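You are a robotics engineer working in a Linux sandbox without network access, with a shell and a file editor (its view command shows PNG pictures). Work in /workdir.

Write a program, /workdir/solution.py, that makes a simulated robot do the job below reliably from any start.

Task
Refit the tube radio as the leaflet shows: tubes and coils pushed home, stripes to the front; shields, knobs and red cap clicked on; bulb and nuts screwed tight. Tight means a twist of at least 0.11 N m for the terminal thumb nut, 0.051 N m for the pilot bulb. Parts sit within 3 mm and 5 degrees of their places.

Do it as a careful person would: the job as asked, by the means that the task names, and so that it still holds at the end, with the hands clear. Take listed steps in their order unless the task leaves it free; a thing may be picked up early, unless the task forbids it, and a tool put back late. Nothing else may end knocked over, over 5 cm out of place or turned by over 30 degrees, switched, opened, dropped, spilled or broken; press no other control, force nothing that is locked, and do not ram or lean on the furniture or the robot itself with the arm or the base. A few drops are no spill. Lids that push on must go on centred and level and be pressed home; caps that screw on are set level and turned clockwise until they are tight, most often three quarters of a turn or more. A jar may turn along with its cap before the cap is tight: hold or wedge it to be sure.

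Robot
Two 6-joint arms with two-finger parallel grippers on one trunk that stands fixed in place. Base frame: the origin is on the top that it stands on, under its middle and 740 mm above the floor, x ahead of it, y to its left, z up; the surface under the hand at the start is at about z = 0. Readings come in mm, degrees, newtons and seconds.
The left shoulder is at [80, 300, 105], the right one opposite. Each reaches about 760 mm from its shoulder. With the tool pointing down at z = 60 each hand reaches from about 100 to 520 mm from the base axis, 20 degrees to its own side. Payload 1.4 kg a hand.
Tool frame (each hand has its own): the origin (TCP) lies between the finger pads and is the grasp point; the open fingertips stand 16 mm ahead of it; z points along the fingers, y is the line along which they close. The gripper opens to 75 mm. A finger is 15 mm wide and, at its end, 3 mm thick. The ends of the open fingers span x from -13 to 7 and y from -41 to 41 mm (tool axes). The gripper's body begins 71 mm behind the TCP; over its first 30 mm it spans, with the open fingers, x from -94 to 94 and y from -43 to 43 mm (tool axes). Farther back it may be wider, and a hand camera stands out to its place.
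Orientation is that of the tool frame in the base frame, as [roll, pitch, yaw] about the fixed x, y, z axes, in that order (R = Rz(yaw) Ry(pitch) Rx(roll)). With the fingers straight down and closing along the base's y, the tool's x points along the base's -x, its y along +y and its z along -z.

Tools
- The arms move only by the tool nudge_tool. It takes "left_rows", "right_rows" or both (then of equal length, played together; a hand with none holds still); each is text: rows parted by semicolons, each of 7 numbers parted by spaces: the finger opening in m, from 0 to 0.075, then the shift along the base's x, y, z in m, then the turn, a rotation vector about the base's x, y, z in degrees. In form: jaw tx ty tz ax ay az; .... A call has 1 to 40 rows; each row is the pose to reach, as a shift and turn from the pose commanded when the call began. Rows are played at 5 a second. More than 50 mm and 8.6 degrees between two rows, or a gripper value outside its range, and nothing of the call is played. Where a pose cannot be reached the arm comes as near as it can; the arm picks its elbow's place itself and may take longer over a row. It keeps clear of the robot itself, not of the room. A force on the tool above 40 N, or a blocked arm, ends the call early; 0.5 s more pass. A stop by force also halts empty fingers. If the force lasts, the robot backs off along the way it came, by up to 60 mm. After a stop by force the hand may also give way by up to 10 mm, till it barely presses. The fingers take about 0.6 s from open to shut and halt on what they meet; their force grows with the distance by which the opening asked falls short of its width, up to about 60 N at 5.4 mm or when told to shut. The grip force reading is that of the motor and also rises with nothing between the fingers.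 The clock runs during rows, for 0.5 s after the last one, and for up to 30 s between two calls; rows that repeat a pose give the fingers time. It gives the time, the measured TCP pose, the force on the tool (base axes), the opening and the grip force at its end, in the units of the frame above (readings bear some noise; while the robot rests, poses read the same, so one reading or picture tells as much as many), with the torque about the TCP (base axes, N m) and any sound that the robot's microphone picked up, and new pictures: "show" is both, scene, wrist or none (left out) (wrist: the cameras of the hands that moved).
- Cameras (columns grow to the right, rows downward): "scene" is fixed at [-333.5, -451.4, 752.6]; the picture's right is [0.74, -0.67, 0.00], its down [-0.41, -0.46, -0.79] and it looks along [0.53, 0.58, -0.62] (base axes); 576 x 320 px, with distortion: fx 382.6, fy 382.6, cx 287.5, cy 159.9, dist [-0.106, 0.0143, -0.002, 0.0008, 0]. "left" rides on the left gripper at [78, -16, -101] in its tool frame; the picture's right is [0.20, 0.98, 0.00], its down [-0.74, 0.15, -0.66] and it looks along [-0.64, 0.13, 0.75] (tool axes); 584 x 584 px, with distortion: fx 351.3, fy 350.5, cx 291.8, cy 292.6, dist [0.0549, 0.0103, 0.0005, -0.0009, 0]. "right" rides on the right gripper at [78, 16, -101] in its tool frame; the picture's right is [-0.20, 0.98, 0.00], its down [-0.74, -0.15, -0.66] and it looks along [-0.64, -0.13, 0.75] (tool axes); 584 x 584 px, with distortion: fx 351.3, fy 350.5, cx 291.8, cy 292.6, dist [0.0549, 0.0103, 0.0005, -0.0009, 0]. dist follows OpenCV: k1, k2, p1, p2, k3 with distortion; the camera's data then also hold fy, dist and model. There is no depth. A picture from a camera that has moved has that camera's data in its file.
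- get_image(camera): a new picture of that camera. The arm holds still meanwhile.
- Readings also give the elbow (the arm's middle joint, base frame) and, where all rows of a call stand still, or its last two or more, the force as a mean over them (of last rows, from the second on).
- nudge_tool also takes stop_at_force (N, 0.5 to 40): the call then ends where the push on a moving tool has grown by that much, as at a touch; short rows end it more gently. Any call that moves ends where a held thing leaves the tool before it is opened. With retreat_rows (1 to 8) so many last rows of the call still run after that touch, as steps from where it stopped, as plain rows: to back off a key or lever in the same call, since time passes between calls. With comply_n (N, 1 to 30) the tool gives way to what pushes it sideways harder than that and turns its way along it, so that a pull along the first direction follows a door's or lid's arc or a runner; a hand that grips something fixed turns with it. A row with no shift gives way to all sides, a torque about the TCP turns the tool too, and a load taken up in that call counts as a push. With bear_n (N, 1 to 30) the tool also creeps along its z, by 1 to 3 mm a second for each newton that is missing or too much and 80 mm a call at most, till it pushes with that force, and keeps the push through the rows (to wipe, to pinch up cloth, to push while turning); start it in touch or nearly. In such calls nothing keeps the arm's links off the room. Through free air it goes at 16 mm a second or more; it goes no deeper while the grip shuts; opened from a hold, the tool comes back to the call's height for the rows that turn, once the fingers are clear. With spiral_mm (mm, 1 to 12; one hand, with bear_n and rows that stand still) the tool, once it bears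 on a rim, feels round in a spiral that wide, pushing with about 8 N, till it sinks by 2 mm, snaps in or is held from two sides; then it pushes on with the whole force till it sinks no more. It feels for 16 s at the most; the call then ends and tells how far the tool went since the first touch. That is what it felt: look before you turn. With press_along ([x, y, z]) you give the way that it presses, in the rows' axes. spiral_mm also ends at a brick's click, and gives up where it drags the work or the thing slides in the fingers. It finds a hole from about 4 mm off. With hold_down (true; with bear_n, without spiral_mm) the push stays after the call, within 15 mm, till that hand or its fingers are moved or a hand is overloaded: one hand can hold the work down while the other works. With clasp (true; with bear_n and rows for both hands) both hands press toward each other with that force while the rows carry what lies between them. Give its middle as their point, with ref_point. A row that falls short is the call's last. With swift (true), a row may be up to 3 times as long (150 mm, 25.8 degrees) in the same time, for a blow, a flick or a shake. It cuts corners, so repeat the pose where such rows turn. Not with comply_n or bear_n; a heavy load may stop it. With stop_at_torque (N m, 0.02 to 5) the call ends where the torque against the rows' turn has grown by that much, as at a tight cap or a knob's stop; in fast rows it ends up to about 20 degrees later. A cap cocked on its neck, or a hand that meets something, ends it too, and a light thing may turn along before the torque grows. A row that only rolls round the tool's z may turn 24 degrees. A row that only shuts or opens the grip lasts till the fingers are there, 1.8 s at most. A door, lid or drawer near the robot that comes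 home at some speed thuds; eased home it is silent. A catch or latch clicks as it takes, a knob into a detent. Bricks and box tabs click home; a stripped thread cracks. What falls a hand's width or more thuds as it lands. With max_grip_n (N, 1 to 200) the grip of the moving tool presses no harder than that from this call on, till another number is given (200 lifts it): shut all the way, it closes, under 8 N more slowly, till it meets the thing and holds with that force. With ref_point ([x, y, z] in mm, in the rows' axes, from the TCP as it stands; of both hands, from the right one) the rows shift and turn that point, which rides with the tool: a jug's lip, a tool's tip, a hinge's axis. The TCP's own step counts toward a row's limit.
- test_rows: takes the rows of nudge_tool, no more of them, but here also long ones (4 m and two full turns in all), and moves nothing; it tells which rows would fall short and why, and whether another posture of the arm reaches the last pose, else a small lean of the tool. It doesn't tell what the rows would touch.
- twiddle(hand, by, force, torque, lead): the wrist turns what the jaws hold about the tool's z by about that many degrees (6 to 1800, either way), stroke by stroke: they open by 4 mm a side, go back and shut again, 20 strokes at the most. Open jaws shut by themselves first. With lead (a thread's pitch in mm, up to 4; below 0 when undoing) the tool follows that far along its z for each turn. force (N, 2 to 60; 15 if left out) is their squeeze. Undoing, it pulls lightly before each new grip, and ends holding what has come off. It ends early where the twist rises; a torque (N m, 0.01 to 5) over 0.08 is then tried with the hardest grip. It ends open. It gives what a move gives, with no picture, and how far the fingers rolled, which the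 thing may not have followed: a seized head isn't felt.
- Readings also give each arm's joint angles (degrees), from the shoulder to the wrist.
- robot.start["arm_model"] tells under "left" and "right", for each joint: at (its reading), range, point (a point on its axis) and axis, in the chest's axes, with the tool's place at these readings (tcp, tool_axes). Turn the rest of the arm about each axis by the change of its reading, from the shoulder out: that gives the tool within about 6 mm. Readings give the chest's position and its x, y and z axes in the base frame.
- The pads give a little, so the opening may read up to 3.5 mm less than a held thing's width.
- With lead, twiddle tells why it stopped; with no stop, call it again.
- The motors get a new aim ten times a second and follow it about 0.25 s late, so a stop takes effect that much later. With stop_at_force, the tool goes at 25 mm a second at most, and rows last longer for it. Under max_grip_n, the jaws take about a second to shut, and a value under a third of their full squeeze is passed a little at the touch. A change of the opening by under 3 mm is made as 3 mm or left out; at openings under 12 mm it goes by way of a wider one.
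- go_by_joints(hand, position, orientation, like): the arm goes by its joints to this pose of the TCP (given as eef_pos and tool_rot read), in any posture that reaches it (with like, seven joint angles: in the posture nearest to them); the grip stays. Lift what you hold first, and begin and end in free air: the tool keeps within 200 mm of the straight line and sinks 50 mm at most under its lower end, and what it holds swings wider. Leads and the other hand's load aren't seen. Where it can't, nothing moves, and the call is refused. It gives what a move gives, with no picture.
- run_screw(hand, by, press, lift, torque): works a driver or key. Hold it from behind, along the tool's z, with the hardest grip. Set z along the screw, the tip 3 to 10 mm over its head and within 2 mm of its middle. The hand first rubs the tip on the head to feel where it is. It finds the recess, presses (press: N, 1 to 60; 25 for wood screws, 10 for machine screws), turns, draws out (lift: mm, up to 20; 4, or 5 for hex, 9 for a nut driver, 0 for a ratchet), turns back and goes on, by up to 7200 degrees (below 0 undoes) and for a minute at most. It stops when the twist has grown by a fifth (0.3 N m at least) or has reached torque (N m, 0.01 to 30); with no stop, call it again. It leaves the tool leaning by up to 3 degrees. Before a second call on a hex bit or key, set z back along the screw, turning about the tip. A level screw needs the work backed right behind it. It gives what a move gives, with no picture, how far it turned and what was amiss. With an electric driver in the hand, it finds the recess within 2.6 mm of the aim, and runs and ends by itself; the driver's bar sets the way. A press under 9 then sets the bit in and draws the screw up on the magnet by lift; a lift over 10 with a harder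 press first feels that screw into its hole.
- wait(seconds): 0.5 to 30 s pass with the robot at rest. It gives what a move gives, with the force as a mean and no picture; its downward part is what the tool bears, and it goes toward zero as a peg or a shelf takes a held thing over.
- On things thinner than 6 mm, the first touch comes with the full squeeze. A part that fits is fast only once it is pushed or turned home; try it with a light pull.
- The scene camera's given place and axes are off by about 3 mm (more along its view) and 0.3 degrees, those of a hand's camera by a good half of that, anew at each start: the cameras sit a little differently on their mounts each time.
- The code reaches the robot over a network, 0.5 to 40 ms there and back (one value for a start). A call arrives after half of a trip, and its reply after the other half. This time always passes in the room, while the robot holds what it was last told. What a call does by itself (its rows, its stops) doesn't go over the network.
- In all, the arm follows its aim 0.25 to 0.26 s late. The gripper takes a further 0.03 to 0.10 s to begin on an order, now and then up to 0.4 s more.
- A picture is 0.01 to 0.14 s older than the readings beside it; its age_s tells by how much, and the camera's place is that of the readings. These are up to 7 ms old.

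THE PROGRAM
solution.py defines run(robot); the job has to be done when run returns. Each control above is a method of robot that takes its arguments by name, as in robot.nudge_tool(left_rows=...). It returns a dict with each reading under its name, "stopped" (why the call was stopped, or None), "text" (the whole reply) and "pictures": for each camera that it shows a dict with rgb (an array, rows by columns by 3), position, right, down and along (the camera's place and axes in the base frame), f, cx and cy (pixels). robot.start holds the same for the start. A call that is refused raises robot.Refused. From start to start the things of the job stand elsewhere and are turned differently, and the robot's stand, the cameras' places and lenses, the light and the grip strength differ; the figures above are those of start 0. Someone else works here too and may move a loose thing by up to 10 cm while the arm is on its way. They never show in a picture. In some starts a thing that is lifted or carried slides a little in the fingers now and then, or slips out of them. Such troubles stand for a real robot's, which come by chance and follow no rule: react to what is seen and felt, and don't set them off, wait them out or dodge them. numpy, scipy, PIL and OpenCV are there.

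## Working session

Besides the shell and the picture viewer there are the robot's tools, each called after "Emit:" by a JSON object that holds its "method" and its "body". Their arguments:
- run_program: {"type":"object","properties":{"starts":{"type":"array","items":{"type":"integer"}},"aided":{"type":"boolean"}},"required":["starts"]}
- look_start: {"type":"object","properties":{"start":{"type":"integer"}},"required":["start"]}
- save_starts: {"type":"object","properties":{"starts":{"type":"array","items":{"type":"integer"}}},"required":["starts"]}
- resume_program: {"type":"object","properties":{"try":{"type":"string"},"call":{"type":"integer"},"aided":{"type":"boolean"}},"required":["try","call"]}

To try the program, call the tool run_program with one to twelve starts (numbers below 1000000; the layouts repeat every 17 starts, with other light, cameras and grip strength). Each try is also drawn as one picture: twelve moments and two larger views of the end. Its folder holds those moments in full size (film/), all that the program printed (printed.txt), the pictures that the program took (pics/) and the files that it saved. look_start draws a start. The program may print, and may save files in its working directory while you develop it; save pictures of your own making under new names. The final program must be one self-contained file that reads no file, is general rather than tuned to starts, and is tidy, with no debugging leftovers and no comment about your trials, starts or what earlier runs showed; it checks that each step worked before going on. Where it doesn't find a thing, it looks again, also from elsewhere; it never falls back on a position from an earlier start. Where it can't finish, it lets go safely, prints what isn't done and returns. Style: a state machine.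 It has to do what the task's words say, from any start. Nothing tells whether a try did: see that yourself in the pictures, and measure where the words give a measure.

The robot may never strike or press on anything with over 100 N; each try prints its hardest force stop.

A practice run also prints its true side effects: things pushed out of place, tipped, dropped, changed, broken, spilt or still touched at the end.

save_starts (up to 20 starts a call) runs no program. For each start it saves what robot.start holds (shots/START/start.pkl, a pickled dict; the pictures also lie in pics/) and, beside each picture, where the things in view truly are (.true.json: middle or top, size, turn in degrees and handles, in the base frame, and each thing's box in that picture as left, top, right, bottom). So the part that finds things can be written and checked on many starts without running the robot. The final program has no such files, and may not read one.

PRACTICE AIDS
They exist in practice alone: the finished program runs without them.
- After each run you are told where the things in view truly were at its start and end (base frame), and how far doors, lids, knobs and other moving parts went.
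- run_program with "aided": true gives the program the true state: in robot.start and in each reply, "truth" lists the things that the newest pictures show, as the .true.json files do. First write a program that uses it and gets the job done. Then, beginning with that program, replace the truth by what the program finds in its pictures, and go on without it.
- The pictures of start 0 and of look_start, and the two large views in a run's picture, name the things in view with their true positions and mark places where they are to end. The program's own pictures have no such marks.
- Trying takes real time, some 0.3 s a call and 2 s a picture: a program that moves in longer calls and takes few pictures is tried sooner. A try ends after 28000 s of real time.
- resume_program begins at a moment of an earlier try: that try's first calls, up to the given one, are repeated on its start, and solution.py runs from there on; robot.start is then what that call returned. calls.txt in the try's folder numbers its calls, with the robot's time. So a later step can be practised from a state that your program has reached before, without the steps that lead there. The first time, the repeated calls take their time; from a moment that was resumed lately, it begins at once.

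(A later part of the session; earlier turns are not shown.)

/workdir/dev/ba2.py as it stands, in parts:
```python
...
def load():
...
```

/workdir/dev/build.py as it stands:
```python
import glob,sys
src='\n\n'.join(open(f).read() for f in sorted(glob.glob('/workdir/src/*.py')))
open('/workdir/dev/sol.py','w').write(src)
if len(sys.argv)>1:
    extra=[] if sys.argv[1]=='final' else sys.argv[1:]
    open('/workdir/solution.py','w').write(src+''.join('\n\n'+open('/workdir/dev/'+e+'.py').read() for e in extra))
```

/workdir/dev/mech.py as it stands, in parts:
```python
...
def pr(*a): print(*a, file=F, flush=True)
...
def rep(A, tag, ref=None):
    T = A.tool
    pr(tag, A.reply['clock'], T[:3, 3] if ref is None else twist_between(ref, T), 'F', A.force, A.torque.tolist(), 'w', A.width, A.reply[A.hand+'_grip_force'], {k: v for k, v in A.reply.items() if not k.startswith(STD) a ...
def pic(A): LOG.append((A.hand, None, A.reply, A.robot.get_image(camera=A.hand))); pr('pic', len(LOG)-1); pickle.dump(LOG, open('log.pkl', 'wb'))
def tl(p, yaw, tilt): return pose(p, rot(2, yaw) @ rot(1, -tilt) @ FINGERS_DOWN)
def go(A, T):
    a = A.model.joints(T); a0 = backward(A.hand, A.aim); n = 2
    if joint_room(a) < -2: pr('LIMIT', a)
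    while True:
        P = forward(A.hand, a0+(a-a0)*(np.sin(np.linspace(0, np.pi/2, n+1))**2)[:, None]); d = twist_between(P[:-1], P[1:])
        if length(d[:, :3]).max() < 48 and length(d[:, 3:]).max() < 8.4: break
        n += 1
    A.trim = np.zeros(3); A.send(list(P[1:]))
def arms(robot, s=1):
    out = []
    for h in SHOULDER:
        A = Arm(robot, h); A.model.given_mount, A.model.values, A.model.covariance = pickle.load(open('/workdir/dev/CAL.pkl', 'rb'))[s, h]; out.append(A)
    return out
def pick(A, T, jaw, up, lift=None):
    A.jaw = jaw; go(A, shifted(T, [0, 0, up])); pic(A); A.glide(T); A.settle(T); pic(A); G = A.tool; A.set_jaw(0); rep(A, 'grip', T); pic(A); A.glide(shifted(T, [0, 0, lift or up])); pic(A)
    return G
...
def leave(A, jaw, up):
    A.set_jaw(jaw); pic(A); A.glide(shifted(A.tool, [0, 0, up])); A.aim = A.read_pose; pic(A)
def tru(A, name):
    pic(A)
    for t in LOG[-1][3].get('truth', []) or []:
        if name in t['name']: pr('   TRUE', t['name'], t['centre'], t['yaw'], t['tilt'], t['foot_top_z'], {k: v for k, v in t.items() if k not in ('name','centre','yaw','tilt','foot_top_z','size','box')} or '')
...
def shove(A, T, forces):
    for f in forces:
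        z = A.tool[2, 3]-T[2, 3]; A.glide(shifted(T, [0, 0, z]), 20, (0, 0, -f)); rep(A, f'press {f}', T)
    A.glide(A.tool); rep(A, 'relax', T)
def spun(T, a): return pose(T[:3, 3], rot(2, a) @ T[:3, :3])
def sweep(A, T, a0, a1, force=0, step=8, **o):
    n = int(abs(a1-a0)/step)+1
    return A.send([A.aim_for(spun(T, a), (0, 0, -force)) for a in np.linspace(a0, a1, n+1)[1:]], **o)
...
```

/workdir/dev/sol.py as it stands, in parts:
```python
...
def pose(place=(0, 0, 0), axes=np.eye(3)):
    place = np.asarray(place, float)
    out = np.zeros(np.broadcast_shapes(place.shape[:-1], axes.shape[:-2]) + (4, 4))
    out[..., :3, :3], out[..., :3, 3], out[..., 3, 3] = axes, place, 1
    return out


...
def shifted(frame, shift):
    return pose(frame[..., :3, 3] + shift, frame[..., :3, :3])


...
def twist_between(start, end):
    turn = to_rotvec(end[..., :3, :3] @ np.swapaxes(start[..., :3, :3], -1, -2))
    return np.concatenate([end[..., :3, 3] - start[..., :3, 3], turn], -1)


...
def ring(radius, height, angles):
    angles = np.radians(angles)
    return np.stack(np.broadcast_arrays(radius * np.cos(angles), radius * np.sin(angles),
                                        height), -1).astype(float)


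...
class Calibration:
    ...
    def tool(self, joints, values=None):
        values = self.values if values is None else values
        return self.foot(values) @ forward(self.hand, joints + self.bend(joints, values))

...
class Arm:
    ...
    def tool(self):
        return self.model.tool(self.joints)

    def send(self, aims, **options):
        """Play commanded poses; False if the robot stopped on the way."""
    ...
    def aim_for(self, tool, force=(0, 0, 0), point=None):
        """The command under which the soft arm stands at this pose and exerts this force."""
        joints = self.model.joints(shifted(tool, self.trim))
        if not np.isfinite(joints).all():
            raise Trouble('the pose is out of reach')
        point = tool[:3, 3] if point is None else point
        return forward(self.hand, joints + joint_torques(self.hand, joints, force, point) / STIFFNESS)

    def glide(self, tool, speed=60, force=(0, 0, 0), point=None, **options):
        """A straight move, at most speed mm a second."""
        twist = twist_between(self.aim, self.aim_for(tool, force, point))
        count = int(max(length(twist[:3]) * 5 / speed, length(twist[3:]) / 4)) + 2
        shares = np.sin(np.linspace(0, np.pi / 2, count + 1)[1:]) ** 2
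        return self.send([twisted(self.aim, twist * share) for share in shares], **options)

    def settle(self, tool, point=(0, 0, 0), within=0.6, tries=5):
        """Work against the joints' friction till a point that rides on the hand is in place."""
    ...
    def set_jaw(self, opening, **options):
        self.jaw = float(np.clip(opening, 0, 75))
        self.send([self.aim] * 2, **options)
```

View /workdir/pics/m.png

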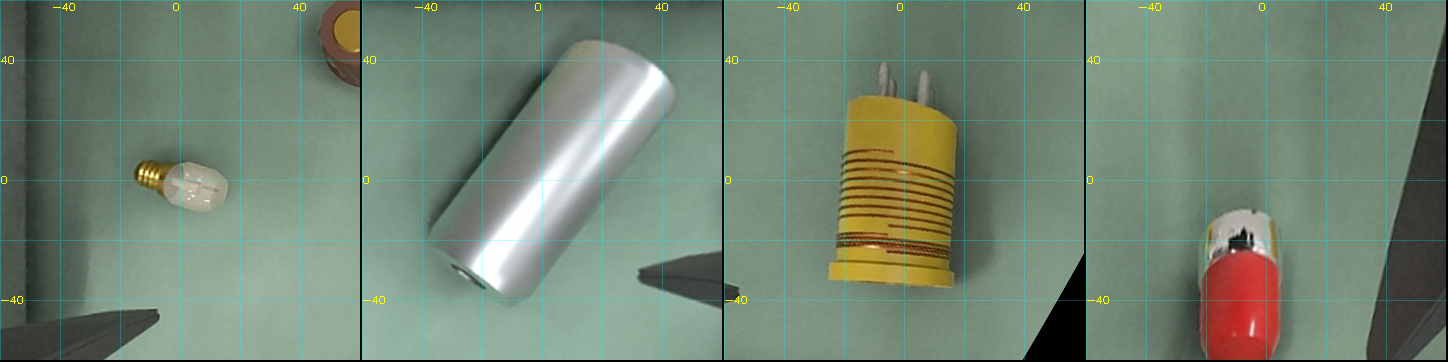

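```bash
cd /workdir/dev; cat > ex8.py <<'E'
PK = {}
def pecks(A, T, name, entry, n=30, r=2.0):
    S = shifted(T, [0, 0, entry+3]); A.glide(S, 40); A.settle(S); pic(A); out = PK[name] = []
    for i in range(n):
        d = ring(r*np.sqrt(i/n), 0, i*137.5)
        A.glide(shifted(S, d)); h = twist_between(T, A.tool); A.glide(shifted(S, d-[0, 0, 8])); b = twist_between(T, A.tool); out.append((d, h, b, A.force)); A.send([A.aim_for(shifted(S, d))])
    pickle.dump(PK, open('pk.pkl', 'wb'))
    best = min(out, key=lambda o: o[2][2]); P = shifted(T, best[2][:3]*[1, 1, 0])
    for i in range(6):
        S = shifted(P, [0, 0, entry+3]); A.glide(S); A.settle(S, within=.4); A.glide(shifted(S, [0, 0, -8])); rep(A, 'try', T)
        if A.tool[2, 3]-T[2, 3] < best[2][2]+1: break
    return P
def run(robot):
    L, R = arms(robot); C = np.array([275, 110, 50.])
    L.glide(shifted(L.tool, [-40, 0, 40])); go(L, tl([81, 487, 120], 83, 0))
    pick(L, tl([81, 487, 19], 83, 0), 40, 35, 100)
    T = tl(C+[-70, 152, 5+19], -15, 0); go(L, shifted(T, [0, 0, 50])); T = pecks(L, T, 'nut', 13.5); L.glide(shifted(T, [0, 0, 4])); tru(L, 'nut')
    a = 0; A = L
    for s in range(16):
        T = pose(np.r_[T[:2, 3], A.tool[2, 3]], T[:3, :3])
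        ok = sweep(A, T, a, -70, 3, stop_at_torque=0.2); a = -70 if ok else twist_between(T, A.tool)[5]; rep(A, f'turn {a}', spun(T, a)); pr(T[2, 3])
        if not ok: break
        A.set_jaw(34); T = shifted(T, [0, 0, -.5]); sweep(A, T, a, 120, step=20, swift=True); a = 120; A.settle(spun(T, a)); A.set_jaw(0, max_grip_n=15); rep(A, 'regrip', spun(T, a))
    tru(A, 'nut')
    for g in (8, 15, 25, 40, 60):
        A.set_jaw(34); sweep(A, T, a, 40, step=20, swift=True); a = 40; A.settle(spun(T, a)); A.set_jaw(0, max_grip_n=g); rep(A, f'regrip {g}', spun(T, a))
        for d in (2, 2, 2, 4, 10, 20):
            sweep(A, T, a, a-d, 3); a -= d; rep(A, f'turn {a}', spun(T, a))
        tru(A, 'nut')
    leave(L, 40, 60); go(L, tl([200, 330, 200], 0, 25))
    pr('KNOB'); go(R, tl([280, -182, 120], 90, 0)); pick(R, tl([280, -182, 19], 100, 0), 45, 35, 110)
    T = tl(C+[-70, -88, 3+19], 60, 0); go(R, shifted(T, [0, 0, 55])); T = pecks(R, T, 'knob', 13); shove(R, T, [6, 9, 12, 16, 20, 25, 30]); leave(R, 45, 70); tru(R, 'small')
    pr('COIL'); pick(R, tl([358, -117, 68], -1, 10), 55, 50, 75)
    T = tl(C+[-4, -140, 48], 0, 10); go(R, shifted(T, [0, 0, 50])); T = pecks(R, T, 'coil', 13.5); shove(R, T, [6, 9, 12, 16, 20, 25, 30]); leave(R, 55, 60); tru(R, 'blue')
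    go(R, tl([250, -250, 160], 0, 20))
    pr('SLIM'); L.set_jaw(50, max_grip_n=200); pick(L, tl([268, 405, 74], -27, 30), 50, 60, 120)
    T = tl(C+[-4, 70, 54], -20, 30); go(L, shifted(T, [0, 0, 90])); T = pecks(L, T, 'slim', 13.5); shove(L, T, [6, 9, 12, 16, 20, 25]); leave(L, 50, 90); tru(L, 'slim')
E
python3 build.py mech ex8
```

```text
(no output)
```

Emit:
{"method": "run_program", "body": {"starts": [1], "aided": true}}

```text
start 1: the program ran to its end; ended at 762 s after 670 calls; force stops 0; side effects: none; picture: runs/010_start1/film.png
truly, at the start (base frame, mm): terminal thumb nut middle [542.0, 453.0, 7.0], turned 67.0 degrees; terminal thumb nut middle [83.0, 487.0, 7.0], turned -76.0 degrees; pilot bulb middle [235.0, -122.0, 8.0], turned 73.0 degrees; red bulb cap middle [344.0, -388.0, 14.0], turned 7.0 degrees; red coil middle [359.0, -177.0, 41.0], turned -91.0 degrees; yellow coil middle [480.0, -286.0, 17.0], turned -89.0 degrees; blue coil middle [360.0, -117.0, 41.0], turned -91.0 degrees; slim tube middle [279.0, 474.0, 50.0], turned -97.0 degrees; slim tube middle [270.0, 405.0, 50.0], turned -97.0 degrees; tube shield middle [99.0, -10.0, 20.0], turned 110.0 degrees; tube shield middle [104.0, 129.0, 20.0], turned -37.0 degrees; power tube middle [352.0, 501.0, 62.0], turned -97.0 degrees; power tube middle [336.0, 362.0, 62.0], turned -97.0 degrees; rectifier tube middle [344.0, 431.0, 63.0], turned -97.0 degrees; tube holder middle [309.0, 435.0, 10.0], turned -97.0 degrees; coil holder middle [359.0, -202.0, 10.0], turned -91.0 degrees
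truly, at the end (base frame, mm): terminal thumb nut middle [207.0, 262.0, 63.0], turned 117.0 degrees; red bulb cap middle [344.0, -388.0, 14.0], turned 7.0 degrees; large knob middle [422.0, 15.0, 10.0], turned -144.0 degrees; small knob middle [207.0, 22.0, 63.0], turned 124.0 degrees; red coil middle [359.0, -177.0, 41.0], turned -91.0 degrees; yellow coil middle [480.0, -286.0, 17.0], turned -89.0 degrees; blue coil middle [273.0, -30.0, 71.0], turned -89.0 degrees; slim tube middle [279.0, 474.0, 50.0], turned -97.0 degrees; slim tube middle [273.0, 180.0, 80.0], turned -90.0 degrees; tube shield middle [99.0, -10.0, 20.0], turned 110.0 degrees; tube shield middle [104.0, 129.0, 20.0], turned -37.0 degrees; power tube middle [352.0, 501.0, 62.0], turned -97.0 degrees; power tube middle [336.0, 362.0, 62.0], turned -97.0 degrees; rectifier tube middle [344.0, 431.0, 63.0], turned -97.0 degrees; radio chassis middle [275.0, 110.0, 53.0], turned -90.0 degrees; coil holder middle [359.0, -202.0, 10.0], turned -91.0 degrees
```

```bash
cd /workdir; grep -v '^pic\|542.0' runs/010*/log.txt | tr -s ' ' | cut -c1-150; python3 - <<'E'
import pickle,glob,numpy as np,cv2
P=pickle.load(open(glob.glob('/workdir/runs/010*/pk.pkl')[0],'rb'));ims=[]
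for k,o in P.items():
    im=np.full((360,360,3),255,np.uint8);f=lambda p:(int(180-p[1]*55),int(180-p[0]*55))
    for r in (1,2,3): cv2.circle(im,(180,180),55*r,(200,200,200))
    zm=max(x[2][2] for x in o)
    for d,h,b,F in o:
        c=(0,160,0) if b[2]<zm-1.5 else (0,0,255);cv2.line(im,f(h),f(b),c);cv2.circle(im,f(b),3,c,-1)
    cv2.putText(im,k,(5,15),0,.5,0);ims.append(im);print(k,np.round([x[2][2] for x in o],1).tolist())
cv2.imwrite('/workdir/pics/m.png',np.hstack(ims))
E
```

```text
grip 14.2 [-0.4 0.7 0.5 -0. -0. 0.2] F [ 0.4 -0.7 -0.3] [0.0, 0.01, 0.0] w 19.2 57.1 
try 105.0 [-0.7 0.3 9.4 0. -0.2 0.1] F [ 2.4 -0.8 2. ] [0.05, 0.02, 0.02] w 18.9 56.8 
try 108.7 [ 0.2 -0.5 11.2 0.2 -0.1 0.1] F [ 0.6 0.2 -0.2] [0.02, 0.03, -0.03] w 18.9 57.0 
try 115.2 [-0.4 0.1 9.7 0. -0.1 0. ] F [0.7 0.8 0.4] [0.03, 0.04, -0.03] w 18.9 56.8 
try 119.0 [-0.6 0.1 11. 0. -0.1 -0. ] F [-0.3 -0.6 -0.5] [0.0, 0.02, -0.01] w 18.9 57.3 
try 120.9 [ 0.3 -0. 11.1 0. -0.1 -0.1] F [ 0.1 -0.9 0.7] [-0.01, -0.02, 0.01] w 18.9 56.5 
try 123.7 [ 1.7 -0.3 14. -0.1 -0.6 -0.1] F [ 1.1 -1.1 4. ] [0.03, 0.0, 0.02] w 18.9 57.0 
 TRUE terminal thumb nut [209.0, 262.0, 77.0] -173.0 1 [69.0, 84.0] 
turn -70 127.0 [ 0.3 -0.4 -1.4 -0.1 0.6 0.6] F [2.8 0.6 2. ] [-0.05, -0.01, 0.01] w 18.9 56.6 
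87.70515665415526
regrip 136.3 [ 0.4 0.3 -0.5 0.1 -0.3 0. ] F [ 1.6 -1.3 0.6] [0.03, 0.03, 0.01] w 20.4 15.4 
turn -70 142.5 [ 0.5 -0.7 -1.7 -0.2 0.2 0.4] F [ 1.8 -2.2 2.2] [0.09, -0.06, 0.08] w 19.5 11.1 
86.72320454695786
regrip 150.0 [ 0.3 0.1 0. 0.2 -0.2 -0.2] F [1.2 0.5 0.5] [-0.02, -0.04, 0.01] w 20.1 14.7 
turn -70 157.7 [ 0.4 -1.5 -1.2 -0.9 0.1 0.8] F [ 2.5 -0.4 1.4] [0.04, 0.05, 0.08] w 19.5 10.6 
86.257576387952
regrip 164.1 [ 0.4 0.3 -0.6 0.2 -0.2 0.3] F [ 0.1 -0.9 0.6] [0.06, 0.02, 0.02] w 20.4 10.6 
turn -70 170.2 [ 0.4 -0.6 -2.2 0. 0.2 0.8] F [ 1.5 0.5 -0.2] [-0.04, -0.1, 0.04] w 19.5 14.2 
85.13236090824414
regrip 176.6 [ 0.3 0.6 -0.2 0.1 -0.3 0.2] F [-0.3 -0.2 0.7] [-0.04, 0.01, -0.04] w 20.4 11.1 
turn -70 183.1 [ 0.4 -1. -2. -0.6 0.2 0.6] F [ 1.3 -0.8 1.9] [0.1, -0.04, 0.04] w 19.5 13.7 
84.41832046411075
regrip 190.6 [ 0. 0.4 -0.6 0.2 -0.5 0.1] F [-0.6 0.5 1. ] [0.02, -0.03, -0.04] w 20.4 9.2 
turn -70 198.3 [ 0.1 -1.1 -1.6 -0.5 0.1 0.4] F [0.8 1.4 1.5] [-0.05, -0.03, 0.07] w 19.5 13.4 
83.34868143011981
regrip 204.7 [ 0.4 0.2 -0.4 0.1 -0.3 0. ] F [ 0. 0.9 -0.9] [0.03, 0.04, -0.06] w 20.4 10.6 
turn -70 210.0 [ 0. -1. -2.3 -0.6 0.2 0.7] F [ 1.2 -1.4 1. ] [0.17, -0.04, 0.04] w 19.5 14.4 
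82.41459993224152
regrip 215.7 [ 0. 1. 0.1 0.1 -0.4 0. ] F [ 0. -1. 0.3] [0.04, -0.1, 0.03] w 20.4 9.4 
turn -70 221.0 [ 0.3 -1.8 -2.1 -0.9 0.2 0.5] F [ 3. -1.1 2.5] [0.04, 0.03, 0.04] w 19.5 14.2 
82.00528293492782
regrip 226.6 [ 0.3 0.3 -0.8 -0.1 -0.2 -0.2] F [-1. 1.3 -0.8] [-0.02, -0.08, -0.03] w 20.1 12.7 
turn -70 232.8 [ 0.2 -1.2 -2.1 -0.4 0.2 0.8] F [ 1.9 -1.8 2.4] [0.02, 0.07, 0.09] w 19.8 10.6 
80.69451269988227
regrip 243.2 [ 0.7 -0.9 -0.1 0.3 -0.1 0.2] F [-0.1 -0.3 -0.2] [0.04, -0.06, 0.0] w 20.4 9.4 
turn -70 249.3 [ 0.6 -1.1 -1.1 -0.2 0.4 0.7] F [1.4 1.1 2. ] [-0.08, -0.06, 0.02] w 19.5 14.9 
80.13238217085996
regrip 256.7 [ 0.1 0.4 -0.1 0.1 -0.2 -0.2] F [ 0.2 -0.2 0.6] [0.05, 0.02, 0.03] w 20.4 10.6 
turn -70 263.6 [ 0.3 -1.8 -1.6 -0.3 0.5 0.9] F [1.6 0.3 1. ] [-0.05, 0.03, 0.05] w 19.5 14.1 
79.56003341511007
regrip 270.0 [ 0. 0.4 -0.4 -0. -0.3 0.2] F [1.1 0.1 0.4] [0.04, 0.02, 0.01] w 20.4 10.4 
turn -70 276.9 [ 0.2 -1.6 -1.6 -0.7 -0.1 0.6] F [ 1.2 -1.4 2.7] [0.1, 0.07, 0.05] w 19.5 13.0 
78.64013798698065
regrip 283.5 [ 0.3 -0.1 -0.8 0. -0.3 -0.1] F [ 0.4 -0.4 0.6] [0.03, -0.04, 0.02] w 20.4 10.3 
turn -70 289.2 [ 0.4 -1.7 -1.3 -0.8 0.1 1.9] F [-0.3 -1. 2.5] [-0.03, -0.13, 0.22] w 19.5 15.6 
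77.31080513874684
regrip 294.8 [ 0.4 0.1 -0.8 0.1 -0.2 0.1] F [ 0.1 0.1 -0.1] [0.03, -0.05, 0.01] w 20.1 8.8 
turn -70 302.7 [ 0.3 -1.4 -2.9 -0.7 0. 0.4] F [2.2 1. 1.2] [0.01, 0.04, 0.03] w 19.8 10.0 
76.03311650984138
regrip 308.3 [ 0.2 0.7 -0.5 -0.1 -0.2 0.1] F [ 0. 0.8 -0.5] [0.03, -0.06, -0.04] w 20.4 11.2 
turn -70 316.2 [ 0.4 -1. -3.1 -0.3 0.3 1. ] F [-2.9 -0.6 -0.1] [0.0, -0.1, 0.21] w 19.5 17.0 
74.98900128257628
regrip 321.9 [-0.1 0.4 -1. 0.1 -0.2 0. ] F [ 0.4 0.1 -0.3] [0.02, -0.02, -0.02] w 20.4 10.1 
turn -70 330.1 [ 0.1 -1.3 -2.7 -0.4 0.2 0.6] F [ 1. -0.4 0.4] [-0.04, -0.1, 0.12] w 19.5 11.6 
73.44403886891403
regrip 337.7 [ 0.4 -0. -0.7 0. -0.3 0. ] F [ 1.3 -0.2 0.5] [0.05, 0.14, -0.03] w 20.4 14.4 
 TRUE terminal thumb nut [207.0, 262.0, 63.0] 117.0 0 [56.0, 70.0] 
regrip 8 347.0 [-0.6 -0.4 -0.2 -0.4 -0.1 0.1] F [ 1.1 -1.5 0.5] [0.01, -0.05, 0.05] w 21.0 9.1 
turn 38 347.7 [-0.5 -0.1 -0.7 -0.3 0. 0.6] F [-1.6 -0.4 3. ] [0.03, -0.01, 0.07] w 21.0 10.1 
turn 36 348.5 [-0.3 -0.2 -0.6 -0.5 -0.2 0.9] F [-0.4 -0.2 2.4] [0.02, 0.09, 0.06] w 21.0 8.7 
turn 34 349.2 [-0.5 0.1 -0.7 -0.2 -0.2 1. ] F [ 2.8 -2.6 2.3] [0.02, 0.1, 0.12] w 21.0 8.7 
turn 30 349.9 [-0.3 -0.3 -0.9 -0.4 -0.3 0.8] F [-1.3 1.3 2.1] [0.04, 0.07, 0.06] w 20.7 7.6 
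turn 20 351.4 [ 1.1 0.3 -1.2 -0.2 -0.5 0.7] F [ 0. -0.7 0.4] [0.08, 0.03, 0.05] w 19.8 4.9 
turn 0 353.0 [ 0.6 -0.2 -1.2 -0.6 -0.1 1.1] F [ 0.1 -0.3 0.9] [0.07, 0.04, 0.12] w 21.3 5.7 
 TRUE terminal thumb nut [207.0, 262.0, 63.0] 117.0 0 [56.0, 70.0] 
regrip 15 358.0 [-0.2 -0.5 0.2 -0.2 0. -0.2] F [-1.3 -0.4 0.3] [0.01, -0.03, 0.0] w 21.0 10.1 
turn 38 358.9 [-0.2 -0.1 -0.1 -0.2 -0. 0.8] F [-3. -0.3 0.6] [-0.02, -0.06, -0.03] w 21.0 10.0 
turn 36 359.7 [-0.1 -0.2 -0.1 -0.2 -0.2 1. ] F [ 1.1 -0.2 3.5] [0.07, 0.09, 0.09] w 21.0 9.8 
turn 34 360.4 [ 0.2 0.1 0. -0.4 0.1 0.9] F [ 2.1 -0.4 3.6] [0.07, 0.1, 0.15] w 20.7 8.7 
turn 30 361.3 [ 0.1 0.1 -0.3 -0.2 -0. 0.6] F [ 0.3 -0.7 2.9] [0.0, 0.08, 0.1] w 20.7 16.0 
turn 20 362.2 [ 1.5 -0.2 -0.5 -0.3 -0.2 0.7] F [-1. -0.5 1.8] [0.05, 0.0, 0.13] w 19.5 10.8 
turn 0 363.3 [ 0.7 -0.5 -0.9 -0.4 -0.2 1.6] F [-0.5 0.2 0.2] [0.08, 0.03, 0.21] w 20.7 16.8 
 TRUE terminal thumb nut [207.0, 262.0, 63.0] 117.0 0 [56.0, 70.0] 
regrip 25 371.7 [ 0.6 -0.2 0. 0.1 0.1 0.3] F [-1.4 0.3 1.1] [0.0, -0.04, 0.04] w 20.7 21.2 
turn 38 372.4 [ 0.6 0.1 -0.3 0. 0.1 1.1] F [-0.5 -0.2 3.3] [0.08, 0.03, 0.16] w 20.7 21.2 
turn 36 373.1 [ 0.6 -0.1 -0.2 -0.1 0.3 1.3] F [-1.9 -0.5 1.9] [0.05, -0.01, 0.15] w 20.7 21.0 
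turn 34 373.9 [ 0.8 0.4 -0.3 -0.3 0. 0.8] F [-0.3 -1.1 1.2] [0.1, 0.09, 0.15] w 20.4 20.5 
turn 30 375.1 [ 0.4 -0.3 -0.3 -0.1 0.1 0.8] F [0.5 1.1 1. ] [0.01, 0.08, 0.09] w 20.1 21.4 
turn 20 376.6 [ 1.5 -0.2 -0.6 0.1 -0.1 1.1] F [-1.6 0.2 1. ] [0.0, -0.03, 0.1] w 19.5 22.0 
turn 0 377.7 [ 0.6 -0.8 -0.7 -0.1 -0.2 2.1] F [-1.9 0.4 0.3] [0.1, -0.02, 0.31] w 20.4 28.0 
 TRUE terminal thumb nut [207.0, 262.0, 63.0] 117.0 0 [56.0, 70.0] 
regrip 40 386.0 [-0. -0.5 0.1 -0. -0.3 0.2] F [0.1 0.8 0.6] [-0.06, -0.04, -0.04] w 20.4 36.5 
turn 38 386.8 [ 0.2 -0.2 -0.1 -0.1 -0.5 1.3] F [ 0.9 -0.8 2.2] [0.12, 0.13, 0.17] w 20.4 36.0 
turn 36 387.5 [ 0.2 -0.2 -0.3 -0. -0.6 2.1] F [ 0.7 -0.3 4.1] [0.0, 0.05, 0.23] w 20.4 35.4 
turn 34 388.2 [-0.1 -0.4 -0.3 -0. -0.3 1.6] F [0.3 0.7 3.9] [0.0, 0.06, 0.17] w 20.4 35.4 
turn 30 389.0 [-0.1 -0.7 -0.5 0.2 -0.4 1.3] F [-0.7 1. 3.1] [-0.04, -0.01, 0.14] w 20.1 34.6 
turn 20 390.1 [ 1.1 -0.6 -0.3 0.5 -0.8 1.3] F [4.5 1.8 2.9] [-0.16, 0.06, 0.26] w 19.2 33.7 
turn 0 391.8 [ 0.5 -0.9 -0.8 0.3 -0.6 2.9] F [-0.3 1. 2.3] [0.09, -0.01, 0.29] w 20.4 35.1 
 TRUE terminal thumb nut [207.0, 262.0, 63.0] 117.0 0 [56.0, 70.0] 
regrip 60 396.1 [-0.3 -0.4 -0.4 -0.1 -0. -0. ] F [ 0.5 -0.6 0.8] [0.01, 0.04, 0.02] w 20.4 57.6 
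turn 38 396.9 [-0.2 -0. -0.7 -0.1 -0.1 1.6] F [-1.9 -1.7 1.2] [0.12, 0.1, 0.23] w 20.4 56.8 
turn 36 397.6 [-0.3 -0.1 -0.8 -0.2 0.2 2.4] F [-1.5 1.8 2.8] [-0.01, 0.01, 0.29] w 20.4 56.8 
turn 34 398.4 [-0.3 -0.5 -0.4 -0. -0. 2.5] F [1.3 0.4 2.5] [-0.05, 0.1, 0.27] w 20.1 57.4 
turn 30 399.1 [-0.1 -0.3 -0.5 -0.3 -0.3 2.1] F [ 0.7 -0.2 1.9] [0.13, 0.15, 0.17] w 20.1 57.5 
turn 20 400.0 [ 1.5 -0.1 -0.5 -0.2 -0.3 1.6] F [-2. 0.4 1.8] [0.12, -0.01, 0.14] w 19.2 56.9 
turn 0 401.2 [ 0.5 -1.1 -0.8 0.3 -0.4 4.1] F [ 2.5 -0.1 3.7] [-0.05, -0.03, 0.6] w 20.1 56.7 
 TRUE terminal thumb nut [207.0, 262.0, 63.0] 117.0 0 [56.0, 70.0] 
KNOB
grip 414.7 [-0.5 -0.1 -1.7 0.1 -0. -0.1] F [ 0. 0.1 -0.2] [0.03, -0.01, -0.01] w 23.7 57.0 
try 511.3 [-0.5 -0.5 8.1 -0. -0.1 -0.1] F [0.7 1.9 0.3] [-0.08, -0.01, 0.01] w 23.7 57.9 
press 6 512.9 [-0.2 0.6 -0.8 -0.5 0.1 -0.1] F [-0.9 -1.8 1.8] [0.0, -0.03, 0.01] w 23.7 57.1 
press 9 514.4 [-0.7 0.5 -1.5 0.4 -0.1 0. ] F [-0.3 -2.7 7.2] [-0.06, 0.06, 0.02] w 23.7 57.3 
press 12 515.5 [-0.4 0.4 -2.2 0.2 0. 0.1] F [ 2.6 4. 12.4] [-0.17, -0.05, -0.02] w 23.7 56.9 
press 16 516.9 [-0.3 0.3 -2.7 0.4 -0.1 0.1] F [-0.2 2.3 15.1] [-0.17, 0.01, 0.01] w 23.7 57.2 
press 20 518.2 [-0.9 0.4 -3.2 0.3 0.2 0.2] F [-0.1 -0.5 18.7] [-0.13, -0.1, 0.0] w 23.7 57.3 
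press 25 519.5 [-0.8 0.8 -4.9 0.1 0.3 0.2] F [ 0.9 -0.2 23.1] [-0.38, 0.11, 0.02] w 23.7 57.1 {'heard': 'snap'}
press 30 521.1 [-1.7 0.2 -6.7 -0.3 0.7 0.2] F [ 0.3 -2.8 27.7] [0.0, -0.13, 0.04] w 23.7 56.9 
relax 523.0 [-1.2 1. -2. 0.5 0.3 0.3] F [2.6 2.7 3.4] [-0.12, 0.18, -0.01] w 23.7 57.1 
 TRUE small knob [207.0, 22.0, 63.0] 124.0 0 [53.0, 73.0] 
COIL
grip 534.2 [ 0. -0.3 -0.8 0.1 0.2 0.1] F [-0.1 0.3 0.5] [-0.04, 0.03, 0.01] w 33.9 56.9 
try 629.2 [ 0. -0.1 8.4 -0.2 0.6 0.1] F [-0.4 -0.1 -1.7] [0.01, 0.0, 0.0] w 33.9 56.6 
press 6 630.8 [ 0.1 -0.3 0.4 -0.7 0.9 0. ] F [0.2 1.3 1.1] [0.06, -0.01, 0.03] w 33.9 56.5 
press 9 632.3 [ 0.1 -0.4 -0.6 -0.6 0.8 0. ] F [1.5 4.3 8.6] [-0.04, 0.03, -0.01] w 33.9 56.6 
press 12 633.7 [-0.3 -0.8 -1.1 -0.3 0.6 -0. ] F [ 0.1 -0.3 11.8] [-0.02, 0.06, 0.0] w 33.9 57.0 
press 16 635.0 [-0.2 -0.7 -1.7 -0.5 0.7 -0.1] F [ 0.3 0.1 13.3] [-0.07, 0.02, -0.02] w 33.9 56.8 
press 20 636.3 [-0.8 -0.6 -3.3 -0.3 0.8 0.1] F [ 0.6 -0.2 18.8] [-0.18, 0.1, 0.05] w 33.9 56.8 {'heard': 'snap'}
press 25 637.9 [-1.8 -1.6 -5.2 -0.5 1. 0.1] F [-0.2 -0.6 22.2] [-0.2, 0.0, 0.04] w 33.9 57.1 
press 30 639.4 [-2.2 -2. -9.1 -0.9 1.3 0.1] F [ 1.2 3. 27.1] [-0.74, 0.14, 0.07] w 33.9 56.9 
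relax 641.3 [-0.1 -0.2 -1.3 0.1 0.4 0.1] F [-2. -1.5 2.3] [-0.09, -0.1, -0.01] w 33.9 56.4 
 TRUE blue coil [273.0, -30.0, 71.0] -89.0 0 [36.0, 106.0] 
SLIM
grip 654.8 [ 0. 0.3 -0.4 0.1 0. 0.3] F [0.5 2.1 0.3] [0.04, -0.01, -0.05] w 25.8 57.0 
try 744.8 [-0.3 0.8 10.9 -0.1 -0.2 0.2] F [0.8 0.9 4.3] [0.03, 0.09, 0.01] w 25.8 56.7 
press 6 746.7 [-0.4 -0.6 9.9 -0.2 0.3 0.4] F [ 1.6 -0.1 4.5] [-0.01, 0.02, 0.02] w 25.8 57.3 
press 9 748.3 [-0.8 -0.4 7.6 -0.1 0.6 0.6] F [ 1.1 -0.3 6.6] [0.02, -0.05, 0.07] w 25.8 56.9 
press 12 749.8 [-1.6 -0.2 2.9 -0.1 1. 0.8] F [-0.1 -1.6 7.3] [-0.02, -0.07, 0.16] w 25.8 57.3 
press 16 751.5 [-3.8 -0. -0. -0.4 1.1 0.6] F [ 0.4 -0.1 14.6] [0.09, -0.02, 0.06] w 25.8 57.3 
press 20 753.3 [-4.5 -0.4 -6.2 -0.3 1.7 0.6] F [ 0.6 -1.9 15.3] [0.0, -0.15, 0.08] w 25.8 56.9 {'heard': 'snap'}
press 25 755.2 [-7.2 0.4 -8.9 -0.2 2. 0.6] F [-1.4 -0.6 22.7] [0.25, -0.15, 0.1] w 25.8 56.6 
relax 757.5 [-0.8 -0.8 -1.6 -0.9 -0.1 0.9] F [1.1 2.2 3.5] [0.05, 0.08, -0.12] w 25.8 57.3 
 TRUE slim tube [279.0, 474.0, 50.0] -97.0 0 [6.0, 94.0] 
 TRUE slim tube [273.0, 180.0, 80.0] -90.0 1 [36.0, 124.0] 
nut [8.6, 8.5, 9.0, 8.6, 8.2, 9.0, 9.1, 8.9, 8.5, 9.2, 13.8, 9.0, 9.5, 13.8, 10.8, 13.9, 14.1, 9.2, 14.0, 13.8, 8.7, 13.8, 13.8, 9.0, 13.7, 9.7, 13.7, 8.8, 9.1, 13.7]
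knob [12.0, 11.5, 10.1, 11.5, 10.4, 9.6, 10.6, 10.2, 12.2, 10.7, 11.7, 11.2, 9.9, 9.4, 12.8, 8.2, 12.3, 11.2, 10.4, 11.6, 11.0, 12.4, 11.3, 11.1, 12.6, 10.6, 12.5, 11.9, 11.1, 12.2]
coil [10.0, 10.0, 11.2, 10.6, 10.4, 12.2, 10.7, 11.7, 12.8, 10.7, 12.1, 12.4, 10.6, 11.4, 10.9, 10.8, 11.0, 10.0, 12.6, 10.9, 9.8, 11.8, 9.0, 9.6, 12.8, 11.2, 10.6, 11.9, 11.4, 11.3]
slim [10.6, 12.8, 12.5, 13.1, 12.5, 12.8, 10.7, 12.3, 12.8, 11.0, 12.7, 11.0, 11.0, 13.0, 11.0, 12.7, 12.4, 11.1, 12.8, 11.1, 10.8, 13.0, 11.1, 12.7, 10.8, 10.9, 12.5, 10.9, 11.2, 12.7]
```

View /workdir/pics/m.png

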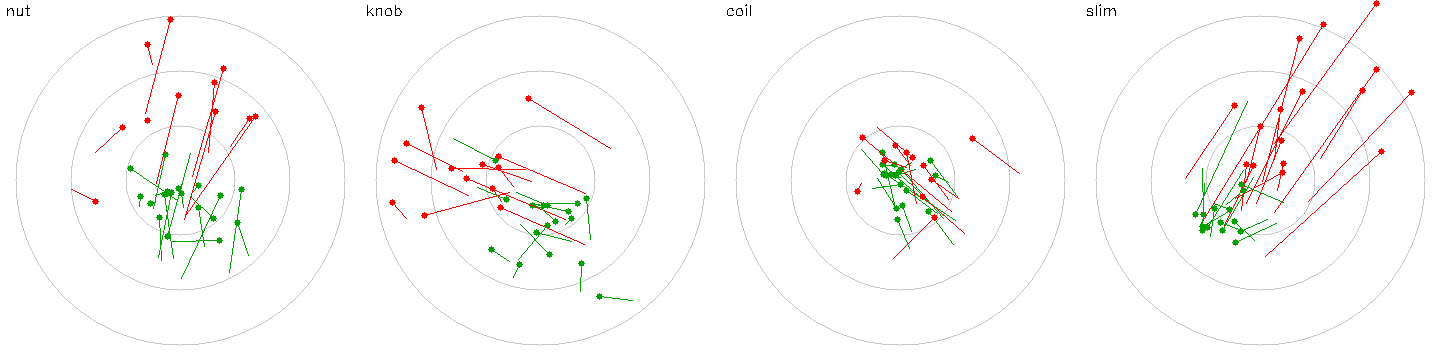

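```bash
cd /workdir/dev; cat > lay.py <<'E'
import json,numpy as np,cv2,sys
def things(s):
    o={}
    for c in ('scene','left','right'):
        for t in json.load(open(f'/workdir/shots/{s}/pics/000_{c}.true.json'))['things']: o[t['name'],tuple(t['centre'])]=t
    return list(o.values())
if __name__=='__main__':
    ims=[];S=.235;names=set()
    for s in range(17):
        im=np.full((215,460,3),255,np.uint8);f=lambda p:np.int32(np.c_[230-p[:,1]*S,200-p[:,0]*S])
        for y in (-300,0,300): cv2.circle(im,tuple(f(np.array([[60*(y!=0),y]]))[0].tolist()),9,0,1)
        T=things(s)
        for t in T:
            n=t['name'];names.add(n);a,b,c=t['size'];y=np.radians(t['yaw'])
            if t['tilt']>60: a=c
            P=np.array([[1,1],[1,-1],[-1,-1],[-1,1]])*[a/2,b/2]@np.array([[np.cos(y),np.sin(y)],[-np.sin(y),np.cos(y)]])+t['centre'][:2]
            col={'tube shield':(150,150,150),'pilot bulb':(255,0,255),'red bulb cap':(0,0,255),'terminal thumb nut':(0,180,220)}.get(n,(255,0,0) if 'coil' in n and 'hol' not in n else (0,120,0) if 'knob' in n else None)
            cv2.fillPoly(im,[f(P)],col) if col else cv2.polylines(im,[f(P)],True,0)
        cv2.putText(im,f'{s} ({len(T)})',(3,14),0,.5,(0,0,255));cv2.rectangle(im,(0,0),(459,214),(200,200,200));ims.append(im)
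    ims+=[ims[0]*0]*3;cv2.imwrite('/workdir/pics/m.png',np.vstack([np.hstack(ims[i:i+4]) for i in range(0,20,4)]));print(names)
E
python3 lay.py; python3 - <<'E'
import cv2,numpy as np
ims=[cv2.imread(f'/workdir/shots/{s}/pics/000_scene.png') for s in (1,2,3,4,5,6,7,8,9,11,13,15)]
cv2.imwrite('/workdir/pics/m2.png',np.vstack([np.hstack(ims[i:i+3]) for i in range(0,12,3)]))
E
```

```text
{'slim tube', 'tube shield', 'large knob', 'blue coil', 'power tube', 'terminal thumb nut', 'red bulb cap', 'coil holder', 'red coil', 'rectifier tube', 'tube holder', 'yellow coil', 'pilot bulb', 'leaflet', 'small knob', 'radio chassis'}
```

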